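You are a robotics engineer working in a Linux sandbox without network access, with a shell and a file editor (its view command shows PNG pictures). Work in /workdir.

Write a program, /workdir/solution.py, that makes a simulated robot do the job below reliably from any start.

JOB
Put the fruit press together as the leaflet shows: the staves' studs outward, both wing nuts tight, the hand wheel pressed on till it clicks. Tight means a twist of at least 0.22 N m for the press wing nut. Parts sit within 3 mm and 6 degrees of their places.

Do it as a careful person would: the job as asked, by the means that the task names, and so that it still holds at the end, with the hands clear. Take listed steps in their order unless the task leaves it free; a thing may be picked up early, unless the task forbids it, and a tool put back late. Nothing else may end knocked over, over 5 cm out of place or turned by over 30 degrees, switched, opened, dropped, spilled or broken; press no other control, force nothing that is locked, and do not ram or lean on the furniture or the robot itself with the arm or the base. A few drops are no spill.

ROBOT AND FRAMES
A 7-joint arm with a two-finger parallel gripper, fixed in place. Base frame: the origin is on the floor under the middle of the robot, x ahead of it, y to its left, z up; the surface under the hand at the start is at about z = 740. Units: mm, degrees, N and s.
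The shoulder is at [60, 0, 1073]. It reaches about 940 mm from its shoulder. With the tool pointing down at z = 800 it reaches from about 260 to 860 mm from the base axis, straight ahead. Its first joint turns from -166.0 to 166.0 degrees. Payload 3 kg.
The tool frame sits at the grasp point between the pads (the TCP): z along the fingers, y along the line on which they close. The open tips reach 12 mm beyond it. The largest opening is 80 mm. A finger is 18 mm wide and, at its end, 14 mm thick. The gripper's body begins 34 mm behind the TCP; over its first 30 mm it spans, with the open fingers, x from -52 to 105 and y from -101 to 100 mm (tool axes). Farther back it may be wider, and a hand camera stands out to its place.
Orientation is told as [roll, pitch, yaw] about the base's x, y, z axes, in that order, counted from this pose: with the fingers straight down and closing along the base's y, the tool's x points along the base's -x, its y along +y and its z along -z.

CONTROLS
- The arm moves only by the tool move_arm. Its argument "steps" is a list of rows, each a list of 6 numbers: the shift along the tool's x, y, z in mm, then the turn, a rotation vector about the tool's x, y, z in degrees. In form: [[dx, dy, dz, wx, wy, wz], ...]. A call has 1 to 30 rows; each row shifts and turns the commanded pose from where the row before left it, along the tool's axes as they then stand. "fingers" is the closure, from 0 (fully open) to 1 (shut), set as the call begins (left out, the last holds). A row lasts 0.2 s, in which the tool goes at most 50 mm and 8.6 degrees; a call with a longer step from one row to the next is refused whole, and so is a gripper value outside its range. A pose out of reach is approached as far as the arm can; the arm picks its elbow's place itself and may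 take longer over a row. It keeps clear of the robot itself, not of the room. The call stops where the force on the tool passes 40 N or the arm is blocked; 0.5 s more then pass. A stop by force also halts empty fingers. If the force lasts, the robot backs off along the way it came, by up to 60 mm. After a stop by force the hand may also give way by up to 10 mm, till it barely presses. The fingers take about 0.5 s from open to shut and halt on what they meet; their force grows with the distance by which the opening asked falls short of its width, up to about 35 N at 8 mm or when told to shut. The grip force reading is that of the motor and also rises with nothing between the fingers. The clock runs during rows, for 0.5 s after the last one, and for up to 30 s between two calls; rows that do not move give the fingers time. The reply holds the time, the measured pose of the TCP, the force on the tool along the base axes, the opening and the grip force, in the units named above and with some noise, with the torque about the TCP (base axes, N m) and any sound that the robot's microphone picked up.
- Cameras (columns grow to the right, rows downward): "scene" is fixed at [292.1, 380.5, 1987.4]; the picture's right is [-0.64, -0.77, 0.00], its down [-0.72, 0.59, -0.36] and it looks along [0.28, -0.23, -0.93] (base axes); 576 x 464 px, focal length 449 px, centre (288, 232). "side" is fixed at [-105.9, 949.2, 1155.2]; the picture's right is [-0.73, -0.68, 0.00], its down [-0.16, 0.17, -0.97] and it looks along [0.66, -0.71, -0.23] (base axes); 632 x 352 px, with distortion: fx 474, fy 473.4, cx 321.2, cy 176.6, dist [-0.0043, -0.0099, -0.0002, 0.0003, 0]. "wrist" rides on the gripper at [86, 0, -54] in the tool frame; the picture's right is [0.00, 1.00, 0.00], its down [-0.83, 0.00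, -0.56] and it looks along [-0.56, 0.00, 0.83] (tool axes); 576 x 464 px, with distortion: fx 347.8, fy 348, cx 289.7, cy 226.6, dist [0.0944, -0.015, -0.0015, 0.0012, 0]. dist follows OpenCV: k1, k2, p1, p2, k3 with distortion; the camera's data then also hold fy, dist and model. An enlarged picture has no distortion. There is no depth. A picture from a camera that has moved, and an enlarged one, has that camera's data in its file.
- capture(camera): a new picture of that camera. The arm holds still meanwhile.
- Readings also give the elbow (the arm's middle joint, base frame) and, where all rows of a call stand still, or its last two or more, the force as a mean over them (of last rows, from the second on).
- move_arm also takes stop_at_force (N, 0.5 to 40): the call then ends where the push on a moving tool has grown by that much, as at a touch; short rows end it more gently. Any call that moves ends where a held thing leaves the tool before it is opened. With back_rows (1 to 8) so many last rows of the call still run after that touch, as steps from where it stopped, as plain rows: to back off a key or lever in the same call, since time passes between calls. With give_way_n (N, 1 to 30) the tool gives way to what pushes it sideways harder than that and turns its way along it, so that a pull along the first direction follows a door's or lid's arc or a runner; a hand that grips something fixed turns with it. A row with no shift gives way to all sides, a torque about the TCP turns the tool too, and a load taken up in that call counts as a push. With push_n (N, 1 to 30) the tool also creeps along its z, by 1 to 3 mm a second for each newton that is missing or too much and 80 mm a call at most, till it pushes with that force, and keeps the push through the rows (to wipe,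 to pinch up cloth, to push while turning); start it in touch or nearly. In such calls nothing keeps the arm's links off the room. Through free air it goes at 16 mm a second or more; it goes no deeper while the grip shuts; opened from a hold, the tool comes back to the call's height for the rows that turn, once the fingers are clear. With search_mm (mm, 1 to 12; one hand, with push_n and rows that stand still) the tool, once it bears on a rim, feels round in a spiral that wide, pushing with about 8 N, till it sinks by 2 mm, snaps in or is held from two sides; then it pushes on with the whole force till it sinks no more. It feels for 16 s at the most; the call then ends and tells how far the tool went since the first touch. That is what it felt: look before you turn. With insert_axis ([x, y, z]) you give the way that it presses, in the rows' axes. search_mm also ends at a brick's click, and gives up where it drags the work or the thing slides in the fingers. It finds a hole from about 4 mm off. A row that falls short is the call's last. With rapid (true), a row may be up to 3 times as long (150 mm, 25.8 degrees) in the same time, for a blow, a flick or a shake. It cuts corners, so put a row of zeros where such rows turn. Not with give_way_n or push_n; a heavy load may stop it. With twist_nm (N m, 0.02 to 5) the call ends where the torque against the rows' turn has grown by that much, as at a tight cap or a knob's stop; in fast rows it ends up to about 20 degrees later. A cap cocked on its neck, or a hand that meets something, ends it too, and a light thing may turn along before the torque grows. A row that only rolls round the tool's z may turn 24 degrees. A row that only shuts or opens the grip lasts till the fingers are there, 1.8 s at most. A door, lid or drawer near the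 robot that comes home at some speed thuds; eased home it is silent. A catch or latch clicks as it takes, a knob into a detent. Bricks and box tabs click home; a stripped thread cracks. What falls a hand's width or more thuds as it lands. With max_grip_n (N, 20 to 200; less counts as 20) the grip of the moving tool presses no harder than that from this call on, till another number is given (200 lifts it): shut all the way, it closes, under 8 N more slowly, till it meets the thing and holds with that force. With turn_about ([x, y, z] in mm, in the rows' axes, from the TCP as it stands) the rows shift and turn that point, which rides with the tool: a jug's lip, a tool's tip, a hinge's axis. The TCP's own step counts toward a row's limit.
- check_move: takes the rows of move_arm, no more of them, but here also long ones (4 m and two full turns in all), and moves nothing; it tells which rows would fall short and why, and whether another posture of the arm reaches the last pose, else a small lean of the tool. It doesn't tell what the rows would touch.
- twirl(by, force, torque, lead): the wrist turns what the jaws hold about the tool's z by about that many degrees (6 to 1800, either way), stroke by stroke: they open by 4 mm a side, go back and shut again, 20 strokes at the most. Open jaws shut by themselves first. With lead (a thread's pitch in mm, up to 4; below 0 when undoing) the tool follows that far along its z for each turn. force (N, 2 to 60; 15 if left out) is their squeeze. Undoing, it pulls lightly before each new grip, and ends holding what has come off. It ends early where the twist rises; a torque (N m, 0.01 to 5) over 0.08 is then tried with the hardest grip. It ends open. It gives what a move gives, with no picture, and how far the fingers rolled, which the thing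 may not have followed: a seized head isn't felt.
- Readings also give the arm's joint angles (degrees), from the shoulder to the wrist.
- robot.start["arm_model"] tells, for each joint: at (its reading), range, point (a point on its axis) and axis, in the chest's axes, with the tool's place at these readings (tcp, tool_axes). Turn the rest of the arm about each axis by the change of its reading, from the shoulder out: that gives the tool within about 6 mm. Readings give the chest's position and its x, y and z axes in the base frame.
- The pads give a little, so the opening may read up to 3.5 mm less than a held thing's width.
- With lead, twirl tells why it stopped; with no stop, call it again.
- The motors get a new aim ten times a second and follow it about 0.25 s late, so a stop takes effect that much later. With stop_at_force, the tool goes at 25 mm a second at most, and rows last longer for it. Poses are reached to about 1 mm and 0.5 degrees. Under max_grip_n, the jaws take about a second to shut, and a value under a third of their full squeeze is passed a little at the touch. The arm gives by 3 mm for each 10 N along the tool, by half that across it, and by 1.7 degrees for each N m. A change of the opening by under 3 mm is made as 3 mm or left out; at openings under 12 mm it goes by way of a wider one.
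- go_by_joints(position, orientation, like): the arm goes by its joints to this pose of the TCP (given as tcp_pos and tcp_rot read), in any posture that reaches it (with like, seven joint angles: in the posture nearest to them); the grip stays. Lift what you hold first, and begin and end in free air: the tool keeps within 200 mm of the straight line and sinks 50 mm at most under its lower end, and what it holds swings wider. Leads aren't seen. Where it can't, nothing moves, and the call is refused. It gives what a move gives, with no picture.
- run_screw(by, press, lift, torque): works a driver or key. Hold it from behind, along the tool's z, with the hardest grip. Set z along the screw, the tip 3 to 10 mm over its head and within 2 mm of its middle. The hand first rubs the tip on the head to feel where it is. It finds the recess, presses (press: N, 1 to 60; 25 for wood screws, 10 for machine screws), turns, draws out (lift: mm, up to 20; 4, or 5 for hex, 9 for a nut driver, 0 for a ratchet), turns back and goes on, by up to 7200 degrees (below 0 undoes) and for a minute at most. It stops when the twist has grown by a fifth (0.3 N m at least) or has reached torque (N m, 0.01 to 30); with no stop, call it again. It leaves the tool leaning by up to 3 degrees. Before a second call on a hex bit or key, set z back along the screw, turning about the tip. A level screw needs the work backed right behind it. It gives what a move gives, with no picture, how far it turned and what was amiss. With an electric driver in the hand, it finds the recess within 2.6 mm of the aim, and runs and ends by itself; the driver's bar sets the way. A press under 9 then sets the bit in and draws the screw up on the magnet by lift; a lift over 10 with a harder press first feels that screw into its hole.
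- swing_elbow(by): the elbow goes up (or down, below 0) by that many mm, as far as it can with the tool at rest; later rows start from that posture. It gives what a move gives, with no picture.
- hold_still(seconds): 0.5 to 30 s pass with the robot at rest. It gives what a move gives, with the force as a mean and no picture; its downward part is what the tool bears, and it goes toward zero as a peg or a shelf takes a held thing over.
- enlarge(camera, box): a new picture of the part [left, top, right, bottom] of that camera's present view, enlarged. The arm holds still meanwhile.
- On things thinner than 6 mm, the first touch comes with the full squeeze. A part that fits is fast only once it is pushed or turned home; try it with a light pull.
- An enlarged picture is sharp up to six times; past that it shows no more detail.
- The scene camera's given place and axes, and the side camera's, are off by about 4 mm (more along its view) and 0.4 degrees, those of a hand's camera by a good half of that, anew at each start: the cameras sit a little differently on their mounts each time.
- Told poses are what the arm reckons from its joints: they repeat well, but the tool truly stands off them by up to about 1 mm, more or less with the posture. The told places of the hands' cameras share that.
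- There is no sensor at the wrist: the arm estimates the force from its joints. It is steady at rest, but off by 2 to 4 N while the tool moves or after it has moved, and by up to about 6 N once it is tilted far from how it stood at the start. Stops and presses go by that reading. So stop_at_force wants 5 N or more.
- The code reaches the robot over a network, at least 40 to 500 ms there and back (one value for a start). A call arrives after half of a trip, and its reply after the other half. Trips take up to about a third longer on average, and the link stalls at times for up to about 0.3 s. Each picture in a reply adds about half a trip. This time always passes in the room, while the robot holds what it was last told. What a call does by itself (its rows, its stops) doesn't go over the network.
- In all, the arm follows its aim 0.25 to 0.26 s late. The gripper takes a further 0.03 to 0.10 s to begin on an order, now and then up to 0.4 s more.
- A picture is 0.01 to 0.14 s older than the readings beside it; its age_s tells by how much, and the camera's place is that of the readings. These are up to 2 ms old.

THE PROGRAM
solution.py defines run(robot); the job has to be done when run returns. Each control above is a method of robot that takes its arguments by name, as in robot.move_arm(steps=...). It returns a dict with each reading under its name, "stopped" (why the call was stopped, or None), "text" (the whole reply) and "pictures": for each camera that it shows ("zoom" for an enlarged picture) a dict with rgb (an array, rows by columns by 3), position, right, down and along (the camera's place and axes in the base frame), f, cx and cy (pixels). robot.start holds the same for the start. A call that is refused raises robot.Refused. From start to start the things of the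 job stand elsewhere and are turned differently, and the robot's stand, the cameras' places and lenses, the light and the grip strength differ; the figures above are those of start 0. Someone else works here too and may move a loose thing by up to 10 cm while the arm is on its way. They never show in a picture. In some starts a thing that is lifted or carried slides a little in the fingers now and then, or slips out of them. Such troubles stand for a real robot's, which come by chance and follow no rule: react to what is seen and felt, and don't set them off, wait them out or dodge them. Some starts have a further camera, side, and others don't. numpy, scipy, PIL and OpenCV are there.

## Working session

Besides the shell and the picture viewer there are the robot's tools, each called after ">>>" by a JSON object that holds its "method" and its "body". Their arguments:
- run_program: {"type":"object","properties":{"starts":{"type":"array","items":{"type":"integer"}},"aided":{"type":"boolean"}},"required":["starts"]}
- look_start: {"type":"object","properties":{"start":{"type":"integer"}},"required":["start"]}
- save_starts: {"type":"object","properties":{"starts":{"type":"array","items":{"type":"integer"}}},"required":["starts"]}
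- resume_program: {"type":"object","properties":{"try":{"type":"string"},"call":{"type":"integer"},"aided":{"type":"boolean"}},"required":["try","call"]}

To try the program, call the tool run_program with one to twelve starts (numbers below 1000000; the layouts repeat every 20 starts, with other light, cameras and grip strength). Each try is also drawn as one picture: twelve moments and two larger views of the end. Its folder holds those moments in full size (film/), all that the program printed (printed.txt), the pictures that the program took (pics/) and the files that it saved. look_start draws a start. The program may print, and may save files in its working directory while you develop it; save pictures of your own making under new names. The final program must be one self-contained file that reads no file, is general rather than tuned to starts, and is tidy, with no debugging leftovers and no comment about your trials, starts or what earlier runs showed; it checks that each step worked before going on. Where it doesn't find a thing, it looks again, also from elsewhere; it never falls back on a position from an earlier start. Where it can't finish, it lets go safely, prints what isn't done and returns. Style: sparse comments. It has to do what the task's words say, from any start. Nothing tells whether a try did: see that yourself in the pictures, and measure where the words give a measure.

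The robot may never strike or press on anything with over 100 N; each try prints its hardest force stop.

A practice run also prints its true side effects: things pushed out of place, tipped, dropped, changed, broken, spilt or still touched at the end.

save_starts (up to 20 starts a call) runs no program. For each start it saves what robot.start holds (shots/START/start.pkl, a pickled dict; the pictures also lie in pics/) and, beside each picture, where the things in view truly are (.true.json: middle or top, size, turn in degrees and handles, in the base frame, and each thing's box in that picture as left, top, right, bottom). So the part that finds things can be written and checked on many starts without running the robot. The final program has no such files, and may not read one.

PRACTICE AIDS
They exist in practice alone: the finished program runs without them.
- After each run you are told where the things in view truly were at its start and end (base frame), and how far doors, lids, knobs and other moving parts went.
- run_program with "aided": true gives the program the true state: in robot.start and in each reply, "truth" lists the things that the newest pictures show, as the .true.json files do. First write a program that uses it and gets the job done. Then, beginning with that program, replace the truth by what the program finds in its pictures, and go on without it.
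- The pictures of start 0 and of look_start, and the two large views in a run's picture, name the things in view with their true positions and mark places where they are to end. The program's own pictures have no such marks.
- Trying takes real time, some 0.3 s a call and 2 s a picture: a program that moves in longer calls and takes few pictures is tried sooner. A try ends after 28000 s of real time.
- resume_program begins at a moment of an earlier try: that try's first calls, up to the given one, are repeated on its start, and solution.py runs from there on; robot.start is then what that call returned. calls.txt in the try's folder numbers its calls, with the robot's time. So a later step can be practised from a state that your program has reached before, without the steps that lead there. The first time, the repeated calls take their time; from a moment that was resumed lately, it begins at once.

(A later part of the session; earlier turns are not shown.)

```bash
cd /workdir; cat dev/p1_geom.py dev/p2_shape.py dev/p2_parts.py
```

```text
import contextlib
import itertools

import cv2
import numpy as np
from scipy import ndimage
from scipy.spatial import ConvexHull, cKDTree
from scipy.spatial.transform import Rotation

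X, Y, Z = np.eye(3)
DOWN = np.diag([-1.0, 1.0, -1.0])


# ---------------------------------------------------------------- geometry

def rot(vector):
    return Rotation.from_rotvec(np.radians(vector)).as_matrix()


def rotvec(R):
    return np.degrees(Rotation.from_matrix(R).as_rotvec())


def pose(p=(0, 0, 0), R=np.eye(3)):
    T = np.eye(4)
    T[:3, :3], T[:3, 3] = R, p
    return T


def turn(vector):
    return pose(R=rot(vector))


def flat(x, y, z, yaw):
    return pose((x, y, z), rot(Z * yaw))


def inv(T):
    return pose(-T[:3, :3].T @ T[:3, 3], T[:3, :3].T)


def apply(T, points):
    return np.asarray(points, float) @ T[:3, :3].T + T[:3, 3]


def moved(T, shift):
    return pose(T[:3, 3] + shift, T[:3, :3])


def norm(v):
    return np.linalg.norm(v, axis=-1)


def unit(v):
    return v / np.maximum(norm(v), 1e-9)[..., None]


def heading(v):
    return np.degrees(np.arctan2(v[1], v[0]))


def toward(angle):
    return np.array([np.cos(np.radians(angle)), np.sin(np.radians(angle)), 0.0])


def wrap(angle, period=360.0):
    return (angle + period / 2) % period - period / 2


def angle_between(a, b):
    return np.degrees(np.arccos(np.clip(unit(a) @ unit(b), -1, 1)))


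def align(a, b):
    """The smallest rotation that takes direction a to direction b."""
    return rot(unit(np.cross(a, b)) * angle_between(a, b))


def gap(A, B):
    return norm(A[:3, 3] - B[:3, 3]), norm(rotvec(A[:3, :3].T @ B[:3, :3]))


def line(A, B, step=40.0, swing=8.0):
    """Poses after A, up to B."""
    w = rotvec(B[:3, :3] @ A[:3, :3].T)
    n = int(max(1, np.ceil(norm(B[:3, 3] - A[:3, 3]) / step), np.ceil(norm(w) / swing)))
    return [pose(A[:3, 3] + (B[:3, 3] - A[:3, 3]) * k / n, rot(w * k / n) @ A[:3, :3]) for k in range(1, n + 1)]


# ---------------------------------------------------------------- shapes

def block(x, y, z):
    """Corners of a box; a single number is a half width."""
    spans = [(-s, s) if np.isscalar(s) else s for s in (x, y, z)]
    return np.array(list(itertools.product(*spans)), float)


def circle(r, z, n=24, at=(0, 0)):
    a = np.arange(n) * 2 * np.pi / n
    return np.column_stack([at[0] + r * np.cos(a), at[1] + r * np.sin(a), np.full(n, float(z))])


def lathe(profile, n=24, at=(0, 0)):
    return np.vstack([circle(r, z, n, at) for r, z in profile])


def stack(profile):
    """Corners of a box with bevels, from (half x, half y, z) levels."""
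    return np.vstack([block(x, y, (z,)) for x, y, z in profile])


def around(corners, n):
    return [corners @ rot(Z * 360 * k / n).T for k in range(n)]


def wall(profile, n=8):
    """The n straight pieces of a closed wall with a (distance, z) profile and a corner on x."""
    half = np.pi / n
    piece = np.array([(a, s * a * np.tan(half), z) for a, z in profile for s in (-1, 1)])
    return around(piece @ rot(Z * 180 / n).T, n)


def within(solids, points, depth=0.0):
    inside = np.zeros(len(points), bool)
    for solid in solids:
        inside |= solid.depth(points) > depth
    return inside


class Solid:
    def __init__(self, corners):
        self.corners = np.array(corners, float)
        self.mesh = ConvexHull(self.corners)
        self.planes = self.mesh.equations[np.unique(self.mesh.equations.round(4), axis=0, return_index=True)[1]]
        self.centre = (self.corners.min(0) + self.corners.max(0)) / 2
        self.radius = norm(self.corners - self.centre).max()

    def depth(self, points):
        return -(points @ self.planes[:, :3].T + self.planes[:, 3]).max(-1)

    def bare_edges(self, step, others):
        """Points on the edges that the other solids leave bare, each with its tangent and its two faces' normals."""
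        normals, rows = self.mesh.equations[:, :3], []
        for face, neighbours in enumerate(self.mesh.neighbors):
            for k, other in enumerate(neighbours):
                if face < other and normals[face] @ normals[other] < 0.9999:
                    a, b = self.corners[np.delete(self.mesh.simplices[face], k)]
                    n = max(1, round(norm(b - a) / step))
                    rows += [(a + (b - a) * (i + 0.5) / n, unit(b - a), normals[face], normals[other]) for i in range(n)]
        p, _, n1, n2 = np.array(rows).transpose(1, 0, 2)
        bend = (n1 * n2).sum(1)[:, None]
        in1, in2 = unit(n1 * bend - n2), unit(n2 * bend - n1)
        buried = within(others, p + 0.2 * (n1 + in1)) & within(others, p + 0.2 * (n2 + in2))
        for n, inward in ((n1, in1), (n2, in2)):
            buried |= within(others, p - 0.2 * inward - 0.07 * n) & ~within(others, p - 0.2 * inward + 0.07 * n)
        return [row for row, hidden in zip(rows, buried) if not hidden]

    def skin(self, step):
        points = []
        for face in self.corners[self.mesh.simplices]:
            a, b, c = np.roll(face, -np.argmin(norm(np.roll(face, 1, 0) - np.roll(face, -1, 0))), 0)
            far = np.linspace(b, c, int(norm(c - b) / step) + 2)
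            points.append(np.linspace(a, far, int(norm(far - a).max() / step) + 2).reshape(-1, 3))
        return np.vstack(points)

    def grazed(self, points, eye):
        ray = eye - points
        along = np.clip(((self.centre - points) * ray).sum(1) / (ray * ray).sum(1), 0, 1)
        return norm(points + along[:, None] * ray - self.centre) < self.radius

    def hides(self, points, eye):
        hidden = self.grazed(points, eye)
        if hidden.any():
            height = points[hidden] @ self.planes[:, :3].T + self.planes[:, 3] + 0.05
            rate = (eye - points[hidden]) @ self.planes[:, :3].T + 1e-9
            cut = -height / rate
            hidden[hidden] = np.where(rate < 0, cut, 0).max(1, initial=0) < np.minimum(np.where(rate > 0, cut, 1).min(1), 1)
        return hidden


class Shape:
    """A rigid body of convex solids, with points along its edges and along level circles (marks).

    The solids have the colour named by tint, the plain ones have any other."""

    def __init__(self, solids, plain=(), marks=(), tint=None, step=3.0):
        self.tint = tint
        self.tinted = [Solid(s) for s in solids]
        self.solids = self.tinted + [Solid(s) for s in plain]
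        corners = np.vstack([s.corners for s in self.solids])
        self.hull = Solid(corners[ConvexHull(corners).vertices])
        self.centre, self.radius = self.hull.centre, self.hull.radius
        rows = [row for solid in self.solids for row in solid.bare_edges(step, [s for s in self.solids if s is not solid])]
        for r, z, at, up in marks:
            rows += [(c, unit(np.cross(Z, c - (*at, z))), Z * up, Z * up) for c in circle(r, z, max(12, round(6.3 * r / step)), at)]
        self.points, self.tangents, self.n1, self.n2 = np.array(rows).transpose(1, 0, 2)
        bend = (self.n1 * self.n2).sum(1)
        self.sharp = (bend < 0.9) | (bend > 0.99999)
        self.coloured = within(self.tinted, self.points, -0.01) & (bend < 0.99999) & bool(tint)
        grain = max(4.0, step)
        skin = np.vstack([corners, self.points] + [s.skin(grain) for s in self.solids])
        self.cloud = skin[np.unique((skin / grain).round(), axis=0, return_index=True)[1]]

    def hides(self, T, points, eye, solids=None):
        back = inv(T)
        points, eye = apply(back, points), apply(back, eye)
        hidden = np.zeros(len(points), bool)
        if self.hull.grazed(points, eye).any():
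            for solid in solids or self.solids:
                hidden |= solid.hides(points, eye)
        return hidden

    def seen(self, T, eye):
        """Indices of the edge points that show from the eye."""
        ray = apply(inv(T), eye) - self.points
        f1, f2 = (ray * self.n1).sum(1) > 0, (ray * self.n2).sum(1) > 0
        index = np.flatnonzero((f1 ^ f2) | (f1 & f2 & self.sharp))
        return index[~self.hides(T, apply(T, self.points[index]), eye)]


# ---------------------------------------------------------------- the parts (origin under the middle, z up)

POSTS = [(0, -112), (0, 112)]
POST_TOP, SLOT_RADIUS = 208.3, 57.2
RING_SEAT, STAVE_SEAT, HOOP_SEAT, SLEEVE_SEAT, YOKE_SEAT, NUT_SEAT, WHEEL_SEAT = 40.0, 44.0, 121.5, 52.4, 150.7, 192.7, 231.5
O = (0, 0)

PRESS = Shape(
    [lathe([(88, 32), (88, 38.5)], 32), *wall([(82.8, 38), (87.8, 38), (87.8, 49.4), (82.8, 49.4)], 32),
     *[lathe([(14.2, 11), (14.2, 50.3)], at=at) for at in POSTS], *around(block(7, (86, 100), (30, 44)), 2),
     block((-121, -85), 4.5, (22, 38))],
    [block(95, 135, (0, 11.3)), lathe([(52.7, 38), (52.7, 44.2), (49.6, 48.9)], 8),
     *[lathe([(4, 50), (4, POST_TOP - 1), (3, POST_TOP)], 16, at) for at in POSTS]],
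    [(5, 12.3, (x, y), 1) for x in (-80.5, 80.5) for y in (-121, 121)], "red", 4)

_wedge = np.array([rot(Z * 22.5) @ (a, -w, z) for w, z in ((18.2, 0), (18.2, 20), (19.2, 22)) for a in (52.45, 62)])
RING = Shape(wall([(48.75, 0), (52.45, 0), (52.45, 20), (51.55, 22), (48.75, 22)])
             + wall([(62, 0), (65.6, 0), (65.6, 22), (63, 22), (62, 20)])
             + around(np.vstack([_wedge, _wedge * (1, -1, 1), [(67.1, 0, 0), (67.1, 0, 22)]]), 8))
STAVE = Shape([stack([(16.5, 4.5, 0), (18, 4.5, 1.7), (18, 4.5, 95.3), (15.2, 1.6, 100)])],
              [block(4.8, (4, 9), (70, 77.5))], tint="wood", step=2)
HOOP = Shape(wall([(62.5, 0), (66.3, 0), (66.3, 18), (62.5, 18)]) + around(block((69, 96), 3.8, (0, 18)), 2))
SLEEVE = Shape([lathe([(11, 0), (11, 125)])], marks=[(5, 125, O, 1)], tint="black")
YOKE = Shape([block(126, 13, (27, 42)), lathe([(16, 20), (16, 48.6)])],
             [lathe([(47, 0), (47, 12)], 32), lathe([(6, 10), (6, 76.5)], 12), lathe([(8.7, 76), (8.7, 80.5)], 16),
              stack([(4.5, 4.5, 80), (4.5, 4.5, 96.5), (3.4, 3.4, 98.6)])],
             [(4.5, 42, (x, 0), 1) for x in (-112, 112)], "red")
_wing = np.array([(x, y, z) for x, z in ((7, 2), (21.5, 11.3), (21.5, 22), (15.8, 24.8), (7, 12.1)) for y in (-2.5, 2.5)])
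NUT = Shape([lathe([(9, 0), (9, 12)]), *around(_wing, 2)], marks=[(4.3, 12, O, 1), (4.3, 0, O, -1)], tint="brass", step=1.5)
WHEEL = Shape([*wall([(35.8, 0), (44.8, 0), (44.8, 7.5), (35.8, 7.5)], 24), *around(block((10, 38), 3, (0, 6)), 4),
               stack([(12.3, 12.3, 0), (12.3, 12.3, 26.5), (9.5, 9.5, 30)])], tint="black")

_pocket = around(block((6, 11.6), 25.3, (7, 28.3)), 2) + around(block(11.6, (19.6, 25.3), (7, 28.3)), 2)
RACK = Shape([block((-173, 25), 119.5, (0, 8))] + [p + (x, 56.9 * k, 0) for p in _pocket for x in (-125, -65) for k in (-1.5, -0.5, 0.5, 1.5)],
             tint="brown", step=5)
LEAFLET = Shape([np.array([(x, y, z) for x, z in ((0, 0), (160, 263), (165, 260), (5, 0)) for y in (-205, 205)])], tint="paper", step=10)
BASKET = Shape([stack([(102, 152, 0), (120, 170, 138)])], tint="wicker", step=10)


def hand(opening):
    """The gripper's solids in the tool frame; the fingers come first."""
    g = opening / 2
    finger = np.vstack([block(9, (g, g + 14), (12, -8)), block(10.5, (g, g + 27), (-36,))])
    camera = np.array([(x, y, z) for x, z in ((105, -44), (92, -46), (70, -60), (30, -95), (30, -112), (108, -112)) for y in (-14, 14)])
    return around(finger, 2) + [stack([(19, 102, -34), (19, 102, -64), (30, 104, -100), (32, 104, -132)]), camera,
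                                block((-52, 0), 17, (-112, -43)), lathe([(55, -130), (66, -145), (66, -265)], 12)]
```

```bash
cd /workdir; cat dev/p3_arm.py dev/p4_view.py
```

```text
# ---------------------------------------------------------------- the arm

class Trouble(Exception):
    """The job can't go on."""


class Blocked(Trouble):
    """A move can't be made as planned."""


class Slip(Trouble):
    """The held part has left the fingers."""


class Kinematics:
    def __init__(self, start):
        model = start["arm_model"]
        chest = pose(start["chest position"], np.array(start["chest axes"]).T)
        self.at = np.array(model["at"], float)
        self.low, self.high = np.array(model["range"], float).T
        self.points = apply(chest, model["point"])
        self.axes = unit(np.array(model["axis"]) @ chest[:3, :3].T)
        self.tool = chest @ pose(model["tcp"], np.array(model["tool_axes"]).T)
        self.cross = np.array([np.cross(np.eye(3), a) for a in self.axes])
        self.shoulder = self.points[0]

    def forward(self, q):
        """Tool poses, joint places and joint axes for rows of joint angles."""
        n = len(q)
        R, t = np.tile(np.eye(3), (n, 1, 1)), np.zeros((n, 3))
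        points, axes = np.empty((n, 7, 3)), np.empty((n, 7, 3))
        a = np.radians(q - self.at)[:, :, None, None]
        steps = np.eye(3) + np.sin(a) * self.cross + (1 - np.cos(a)) * (self.cross @ self.cross)
        for i in range(7):
            points[:, i], axes[:, i] = R @ self.points[i] + t, R @ self.axes[i]
            R = R @ steps[:, i]
            t = points[:, i] - R @ self.points[i]
        T = np.tile(np.eye(4), (n, 1, 1))
        T[:, :3, :3], T[:, :3, 3] = R, t
        return T @ self.tool, points, axes

    def solve(self, q, goals, rounds, ease=1.0, spin=0.0):
        ease = np.reshape(ease, (-1, 1))
        for _ in range(rounds):
            T, points, axes = self.forward(q)
            turns = Rotation.from_matrix(goals[:, :3, :3] @ T[:, :3, :3].transpose(0, 2, 1)).as_rotvec()
            miss = np.hstack([(goals[:, :3, 3] - T[:, :3, 3]) / 300, turns])
            if norm(miss).max() < 1e-3:
                break
            J = ease * np.concatenate([np.cross(axes, T[:, None, :3, 3] - points) / 300, axes], axis=2)
            dq = np.degrees(ease * J @ np.linalg.solve(J.transpose(0, 2, 1) @ J + 1e-3 * np.eye(6), miss[..., None]))[..., 0]
            q = q + dq / np.maximum(1, np.abs(dq).max(axis=1) / 25)[:, None]
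            q = np.clip(q, self.low - spin, self.high + spin)
        return q, norm(miss) < 3e-3

    def posture(self, goals):
        """Elbow-up joint angles for tool poses, and whether they reach them with room to spare."""
        goals = np.asarray(goals)
        azimuth = heading((goals[:, :3, 3] - 200 * goals[:, :3, 2] - self.shoulder).T)
        q = np.tile([0, 15, 0, 100, 0, 60, 0.0], (len(goals), 1))
        q[:, 0], q[:, 6] = azimuth, azimuth - heading(goals[:, :3, 1].T) + 90
        q, ok = self.solve(q, goals, 16, ease=(1, 1, 0.15, 1, 1, 1, 1), spin=np.eye(7)[6] * 720)
        middle = (self.low[6] + self.high[6]) / 2
        q[:, 6] = middle + wrap(q[:, 6] - middle)
        return q, ok & (self.room(q) > 5) & (q[:, 3] > 32)

    def room(self, q):
        return np.minimum(q - self.low, self.high - q).min(-1)

    def track(self, q, path):
        """The postures in which the arm follows a path, or None where it can't."""
        postures = []
        for T in path:
            (q,), (ok,) = self.solve(q[None], T[None], 8)
            if not ok:
                return None
            postures.append(q)
        return np.array(postures)

    def balls(self, q):
        """Centres of balls of LINK_RADIUS that cover the forearm and the wrist."""
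        _, points, axes = self.forward(q)
        elbow, wrist, side = points[:, 3], points[:, 4], axes[:, 5]
        return np.stack([wrist + (elbow - wrist) * s + side * d for s, d in (
            (0, -5), (0, 35), (0, 72), (0.2, 65), (0.4, 45), (0.55, 0), (0.7, 0), (0.85, 0))], axis=1)


def tool_pose(reading):
    return pose(reading["tcp_pos"], Rotation.from_euler("xyz", reading["tcp_rot"], degrees=True).as_matrix() @ DOWN)


class Arm:
    """Moves the tool by poses in the base frame, always from where it is measured to be."""

    def __init__(self, robot):
        self.robot = robot
        self.kin, self.width, self.heard = Kinematics(robot.start), None, []
        self.note(robot.start)

    def note(self, reply):
        self.reply, self.pose, self.opening = reply, tool_pose(reply), reply["opening"]
        self.q, self.force = np.array(reply["joint angles"], float), np.array(reply["force"], float)
        self.heard += [line for line in reply["text"].splitlines() if line.startswith("heard")]
        if self.width and self.opening < self.width - min(3.5, 0.6 * self.width):
            self.width = None
            raise Slip("a part slipped")
        return not reply["stopped"] and "out of reach" not in reply["text"]

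    def follow(self, path, opening=None, **options):
        """Runs through the poses, a row each, and tells whether the last one was reached."""
        if opening is not None:
            options["fingers"] = float(np.clip(1 - opening / 80, 0, 1))
        steps = [inv(A) @ B for A, B in zip([self.pose, *path], path)]
        rows = [[float(v) for v in (*step[:3, 3], *rotvec(step[:3, :3]))] for step in steps]
        return all(self.note(self.robot.move_arm(steps=rows[i:i + 30], **options)) for i in range(0, len(rows), 30))

    def through(self, poses, step=49.0, **options):
        return self.follow([T for A, B in zip([self.pose, *poses], poses) for T in line(A, B, step, 8.5)], **options)

    def shift(self, by, step=49.0, **options):
        return self.through([moved(self.pose, by)], step, **options)

    def home_in(self, T, tip):
        """Brings the tool to T, and then a point that rides with it exactly over its place, sinking with each correction."""
        self.through([moved(T, Z * 2)], step=12)
        for lift in (1, 0):
            miss = apply(T, tip) - apply(self.pose, tip)
            say("home", miss, gap(self.pose, T)[1]) #dev
            if norm(miss[:2]) < 0.4:
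                break
            self.shift(miss + Z * lift)

    def roll(self, centre, angle, step=23.0, wait=1, **options):
        """Turns the tool about the z axis of a pose, to an angle from that pose."""
        now = self.rolled(centre)
        path = [centre @ turn(Z * a) for a in np.linspace(now, angle, int(abs(angle - now) / step) + 2)]
        return self.follow(path[:1] * wait + path[1:], **options)

    def rolled(self, centre):
        return heading((inv(centre) @ self.pose)[:, 0])

    def jump(self, T, q):
        angles = Rotation.from_matrix(T[:3, :3] @ DOWN).as_euler("xyz", degrees=True)
        try:
            return self.note(self.robot.go_by_joints(position=T[:3, 3].tolist(), orientation=angles.tolist(), like=q.tolist()))
        except self.robot.Refused:
            return False

    def grip(self, opening):
        self.width = None
        self.follow([self.pose], opening, max_grip_n=60)
# ---------------------------------------------------------------- pictures

# Bounds on brightness, red over green and green over blue, as logarithms against the table's colour.
TINTS = {
    "wood": ((-0.9, 0.06, 0.16), (1, 0.235, 0.48)),
    "brown": ((-1.6, 0.2, 0.06), (0.15, 0.42, 0.36)),
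    "brass": ((-1.5, -0.05, 0.5), (1, 0.4, 3)),
    "red": ((-2, 0.42, -0.3), (1, 3, 0.3)),
    "black": ((-4, -0.15, -0.25), (-0.5, 0.1, 0.03)),
    "paper": ((0.25, -0.1, -0.12), (2, 0.08, 0.12)),
    "wicker": ((-2, 0.08, 0.26), (0.05, 0.4, 1.2)),
}


def shades(rgb):
    rgb = np.float32(rgb)
    burnt = np.clip((rgb - 240) / 12, 0, 1) * np.float32((30, 10, 0))
    r, g, b = np.moveaxis(np.log(rgb + burnt + 4), -1, 0)
    return np.stack([(r + g + b) / 3, r - g, g - b], axis=-1)


def table_shade(pictures):
    """The commonest colour."""
    found = np.vstack([shades(p[::6, ::6]).reshape(-1, 3) for p in pictures])
    middle = np.median(found, axis=0)
    for reach in (0.1, 0.05, 0.03, 0.03):
        miss = norm(found[:, 1:] - middle[1:])
        middle = np.median(found[miss <= max(reach, np.percentile(miss, 5))], axis=0)
    return middle


class Camera:
    """What the pictures of the wrist camera share: the error of its told place, and the table's shade."""

    def __init__(self, start):
        picture = start["pictures"]["wrist"]
        self.mount = inv(tool_pose(start)) @ told_pose(picture)
        self.error = np.eye(4)
        self.table = table_shade([picture["rgb"]])
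        self.plain = View(self, start["opening"], picture)

    def tinted(self, rgb, tint):
        low, high = np.float32(TINTS[tint]) + self.table
        found = shades(rgb)
        return np.clip(np.minimum(found - low, high - found) / np.float32((0.25, 0.05, 0.06)) + 0.5, 0, 1).prod(-1)


def told_pose(picture):
    axes = np.column_stack([picture[k] for k in ("right", "down", "along")])
    return pose(picture["position"], Rotation.from_matrix(axes).as_matrix())


class View:
    """An undistorted picture of the wrist camera."""

    def __init__(self, camera, opening, picture):
        self.camera, self.told = camera, told_pose(picture)
        self.tool = self.told @ inv(camera.mount)
        self.fingers = [Solid(apply(self.tool, f * (1.1, 1, 1) + (0, 0, 0.5))) for f in hand(opening)[:2]]
        self.f, self.middle = picture["f"], np.array([picture["cx"], picture["cy"]]) - 0.5
        self.rgb = np.ascontiguousarray(picture["rgb"], np.uint8)
        self.size = np.array(self.rgb.shape[1::-1])
        if picture.get("dist") is not None:
            lens = np.array([[self.f, 0, self.middle[0]], [0, picture["fy"], self.middle[1]], [0, 0, 1]])
            self.f *= max(1.0, 1 + picture["dist"][0] * 0.85 * (norm(self.size) / 2 / self.f) ** 2)
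            ideal = np.array([[self.f, 0, self.middle[0]], [0, self.f, self.middle[1]], [0, 0, 1]])
            maps = cv2.initUndistortRectifyMap(lens, np.array(picture["dist"], float), None, ideal, self.rgb.shape[1::-1], cv2.CV_32FC1)
            self.rgb = cv2.remap(self.rgb, *maps, cv2.INTER_CUBIC, borderMode=cv2.BORDER_REPLICATE)

    @property
    def pose(self):
        return self.told @ self.camera.error

    @property
    def eye(self):
        return self.pose[:3, 3]

    def project(self, points):
        c = apply(inv(self.pose), points)
        return self.f * c[..., :2] / np.maximum(c[..., 2:], 1) + self.middle, c[..., 2]

    def shows(self, points, border=3):
        uv, depth = self.project(points)
        ok = ((uv > border) & (uv < self.size - 1 - border)).all(-1) & (depth > 20)
        for finger in self.fingers:
            ok[ok] = ~finger.hides(points[ok], self.eye)
        return ok

    def outline(self, shape, T, others=()):
        """The indices and pixels of a shape's edge points that show."""
        index = np.flatnonzero(self.shows(apply(T, shape.points)))
        index = np.intersect1d(index, shape.seen(T, self.eye)) if len(index) else index
        points = apply(T, shape.points[index])
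        keep = norm(np.cross(unit(points - self.eye), shape.tangents[index] @ T[:3, :3].T)) > 0.25
        for other, place in others:
            keep[keep] = ~other.hides(place, points[keep], self.eye)
        return index[keep], self.project(points[keep])[0]

    def edges(self, uv, normal, reach, tint, coloured):
        """Offsets in pixels and clearness of the four best edges across each point."""
        scale = float(np.clip(2.0 ** np.round(np.log2(reach / 8)), 1, 8))
        s = np.arange(-reach - 3 * scale, reach + 3.1 * scale, 0.5 * scale)
        beside = np.array([-1.5, 0, 1.5])[:, None, None] * scale * (normal[:, ::-1] * (1, -1))[:, None, None]
        at = (uv[:, None, None] + beside + s[:, None] * normal[:, None, None]).reshape(-1, len(s), 2)
        low = np.clip(at.min((0, 1)) - 3 * scale, 0, self.size - 2).astype(int)
        high = np.maximum(at.max((0, 1)) + 3 * scale, low + 2).astype(int)
        soft = cv2.GaussianBlur(np.sqrt(np.float32(self.rgb[low[1]:high[1], low[0]:high[0]]) + 12) * 20, (0, 0), 0.7 * scale)
        strip = cv2.remap(soft, np.float32(at - low), None, cv2.INTER_LINEAR, borderMode=cv2.BORDER_REPLICATE).reshape(len(uv), 3, len(s), 3)
        mean = strip.mean(1)
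        across = norm(mean[:, 5:-3] - mean[:, 3:-5])
        along = norm(strip[:, 2, 5:-5] - strip[:, 0, 5:-5]) / 3
        before, here, after = across[:, :-2], across[:, 1:-1], across[:, 2:]
        strength = np.where((here > before) & (here >= after), np.maximum(here - 1.5 * along, 0), 0)
        offset = s[5:-5] + 0.25 * scale * (before - after) / np.minimum(before - 2 * here + after, -1e-6)
        own = np.ones_like(strength)
        if coloured.any():
            inner = self.camera.tinted((mean[coloured, :-8] / 20) ** 2 - 12, tint)
            own[coloured] = 0.15 + 0.85 * np.maximum(inner[:, :-2], inner[:, 2:])
        best = np.argsort(-strength * own, axis=1)[:, :4]
        offset, strength, own = (np.take_along_axis(a, best, 1) for a in (offset, strength, own))
        lead = np.sqrt(strength * own / ((strength * own).max(1, keepdims=True) + 1e-6))
        return offset, np.clip((strength - 1.5) / 4, 0, 1) * lead * own

    def evidence(self, shape, T, others, reach):
        """Edge points with their outward directions, the edges found beside them (mm), their clearness and mm per pixel."""
        index, uv = self.outline(shape, T, others)
        if len(index) < 4:
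            return None
        points, R = apply(T, shape.points[index]), T[:3, :3]
        out = unit(np.cross(points - self.eye, shape.tangents[index] @ R.T))
        out[((shape.n1[index] + shape.n2[index]) @ R.T * out).sum(1) < 0] *= -1
        run = unit(self.project(points + 0.1 * shape.tangents[index] @ R.T)[0] - uv)[:, ::-1] * (1, -1)
        rate = ((self.project(points + 0.1 * out)[0] - uv) * run).sum(1) * 10
        pixel = 1 / np.abs(rate)
        offset, clear = self.edges(uv, run * np.sign(rate)[:, None], max(3, 1.5 * reach / pixel.mean()), shape.tint, shape.coloured[index])
        return points, out, offset * pixel[:, None], clear, pixel

    def mask(self, bodies, margin):
        """0 where convex bodies, given by their corners, show, else 1."""
        clear = np.ones(self.rgb.shape[:2], np.float32)
        for corners in bodies:
            uv, depth = self.project(corners)
            if depth.min() > 20:
                cv2.fillConvexPoly(clear, cv2.convexHull(np.int32(uv.round())), 0)
        return cv2.erode(clear, np.ones((2 * margin + 1,) * 2))

    def features(self, tint, blur, known):
        """Per pixel: the edge's doubled heading as a vector, the tint, and whether the fingers leave it free."""
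        soft = cv2.GaussianBlur(np.sqrt(np.float32(self.rgb) + 12) * 20, (0, 0), 0.8)
        gx, gy = np.gradient(soft, axis=(1, 0))
        edge = ((gx - 1j * gy) ** 2).sum(-1)
        edge *= np.exp(2j * np.radians(heading(self.pose[:3, 0]))) / (np.abs(edge) + 25)
        colour = self.camera.tinted(self.rgb, tint) if tint else edge.real * 0
        layers = np.dstack([np.dstack([edge.real, edge.imag, colour]) * self.mask(known, 1)[..., None], np.ones_like(colour)])
        return cv2.GaussianBlur(np.float32(layers * self.mask([f.corners for f in self.fingers], 7)[..., None]), (0, 0), blur)


def twist(x):
    return pose(x[:3], rot(x[3:]))


def levers(frame, points, directions):
    """How far a small shift and turn (degrees) in a frame moves points along directions."""
    return np.hstack([directions @ frame[:3, :3], np.radians(np.cross(points - frame[:3, 3], directions)) @ frame[:3, :3]])


def fit(shape, T, views, doubt, reaches, others=(), frame=None, calibrate=False):
    """Moves a shape onto the edges in the views and tells how well it then matches, from 0 to 1.

    doubt gives the pose's uncertainty along and about the axes of frame; reaches the search widths in mm."""
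    frame = pose(apply(T, shape.centre)) if frame is None else frame
    slack = [0.4 if len(views) > 1 else 1e-3] * 3 * len(views)
    prior = 1 / np.array([*doubt, *((2.5,) * 3 + (0.3,) * 3 if calibrate else (1e-3,) * 6), *slack]) ** 2
    total = np.zeros(len(prior))
    for reach in reaches:
        terms = []
        for k, view in enumerate(views):
            place = moved(T, total[12 + 3 * k:15 + 3 * k])
            found = view.evidence(shape, place, others, reach)
            if found:
                points, out, *rest = found
                J = np.zeros((len(points), len(prior)))
                J[:, :6], J[:, 6:12], J[:, 12 + 3 * k:15 + 3 * k] = levers(frame, points, out), -levers(view.pose, points, out), out
                terms.append((J, *rest))
        if not terms:
            return T, 0.0
        J, offset, clear, pixel = (np.concatenate(t) for t in zip(*terms))
        x = np.zeros(len(prior))
        for share in (1, 0.7, 0.5, 0.4, 0.3):
            spread = np.maximum(reach * share, 0.6 * pixel)
            miss = offset - (J @ x)[:, None]
            weight = clear / (1 + (miss / spread[:, None]) ** 2) ** 2
            best = np.arange(len(J)), weight.argmax(1)
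            w = 0.15 * weight[best] / np.maximum(spread, 0.3) ** 2
            x += np.linalg.solve(J.T @ (J * w[:, None]) + np.diag(prior), J.T @ (w * miss[best]) - prior * (total + x))
        total += x
        T = frame @ twist(x[:6]) @ inv(frame) @ T
        if calibrate:
            views[0].camera.error = views[0].camera.error @ twist(x[6:12])
    miss = (offset - (J @ x)[:, None]) / np.maximum(1.5 * pixel, 0.7)[:, None]
    return T, float((clear / (1 + miss ** 2) ** 2).max(1).sum() / (len(J) + 10))


def template(shape, rest, eye):
    """Level edge points of a shape at rest: place, outward direction, and whether its tint ends there."""
    index = shape.seen(rest, eye)
    points, run = apply(rest, shape.points[index]), shape.tangents[index] @ rest[:3, :3].T
    level = np.abs(run[:, 2]) < 0.9
    points, out = points[level], unit(np.cross(run[level], Z))
    step = max(3.0, shape.radius / 25)
    beyond = points + 400 * unit(points - eye)
    ahead, behind = (shape.hides(rest, beyond + s * step * out, eye, shape.tinted) for s in (1, -1))
    side = (behind * 1.0 - ahead) * bool(shape.tint)
    some = np.unique(np.linspace(0, len(points) - 1, 150).astype(int))
    return points[some], out[some], side[some], step


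def search(shape, rest, views, middle, reach, count, headings=(0, 360), known=(), eye=(-30, -20, 3000)):
    """The likeliest poses of a shape that rests within reach of a point on the table, with their scores."""
    points, out, side, step = template(shape, rest, np.array(eye, float))
    pad = int(norm(points[:, :2]).max() / step) + 3
    n = np.ceil(np.asarray(reach) / step).astype(int) * np.ones(2, int)
    xs, ys = (middle[k] + step * np.arange(-n[k] - pad, n[k] + pad + 1) for k in (0, 1))
    levels = np.round(points[:, 2] / (3 * step)) * 3 * step
    grid = np.stack([*np.meshgrid(xs, ys, indexing="ij"), np.zeros((len(xs), len(ys)))], axis=-1)
    sums = {z: np.zeros((len(xs), len(ys), 4), np.float32) for z in set(levels)}
    for view in views:
        features = view.features(shape.tint, 0.6 * step * view.f / (view.eye[2] - middle[2]), known)
        for z in sums:
            uv, depth = view.project(grid + Z * (middle[2] + z))
            sums[z] += cv2.remap(features, np.float32(np.where(depth[..., None] > 50, uv, -9)), None, cv2.INTER_LINEAR)
    maps = {z: np.ascontiguousarray(np.moveaxis(s[..., :3] / np.maximum(s[..., 3:], min(1.5, 0.7 * len(views))), -1, 0)) for z, s in sums.items()}

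    def cut(layer, at):
        i, j = np.round(at[:2] / step).astype(int) + pad
        return layer[i:i + 2 * n[0] + 1, j:j + 2 * n[1] + 1]

    yaws = np.linspace(*headings, int(np.ceil(np.ptp(headings) * (pad - 2) / 150)), endpoint=False)
    best, turned = np.full(2 * n + 1, -9, np.float32), np.zeros(2 * n + 1)
    for yaw in yaws:
        R, score = rot(Z * yaw), np.zeros(2 * n + 1, np.float32)
        for p, o, s, z in zip(points @ R.T, out @ R.T, side, levels):
            c, d = float(o[0] ** 2 - o[1] ** 2) / len(points), float(2 * o[0] * o[1]) / len(points)
            score += c * cut(maps[z][0], p) + d * cut(maps[z][1], p)
            if s:
                score += (cut(maps[z][2], p - step * o) - cut(maps[z][2], p + step * o)) * float(s / np.abs(side).sum())
        turned[score > best] = yaw
        best = np.maximum(best, score)
    peaks = np.argwhere(best == ndimage.maximum_filter(best, 7))
    peaks = peaks[np.argsort(-best[tuple(peaks.T)])[:count]]
    return [(float(best[i, j]), flat(xs[i + pad], ys[j + pad], middle[2], turned[i, j]) @ rest) for i, j in peaks]
```

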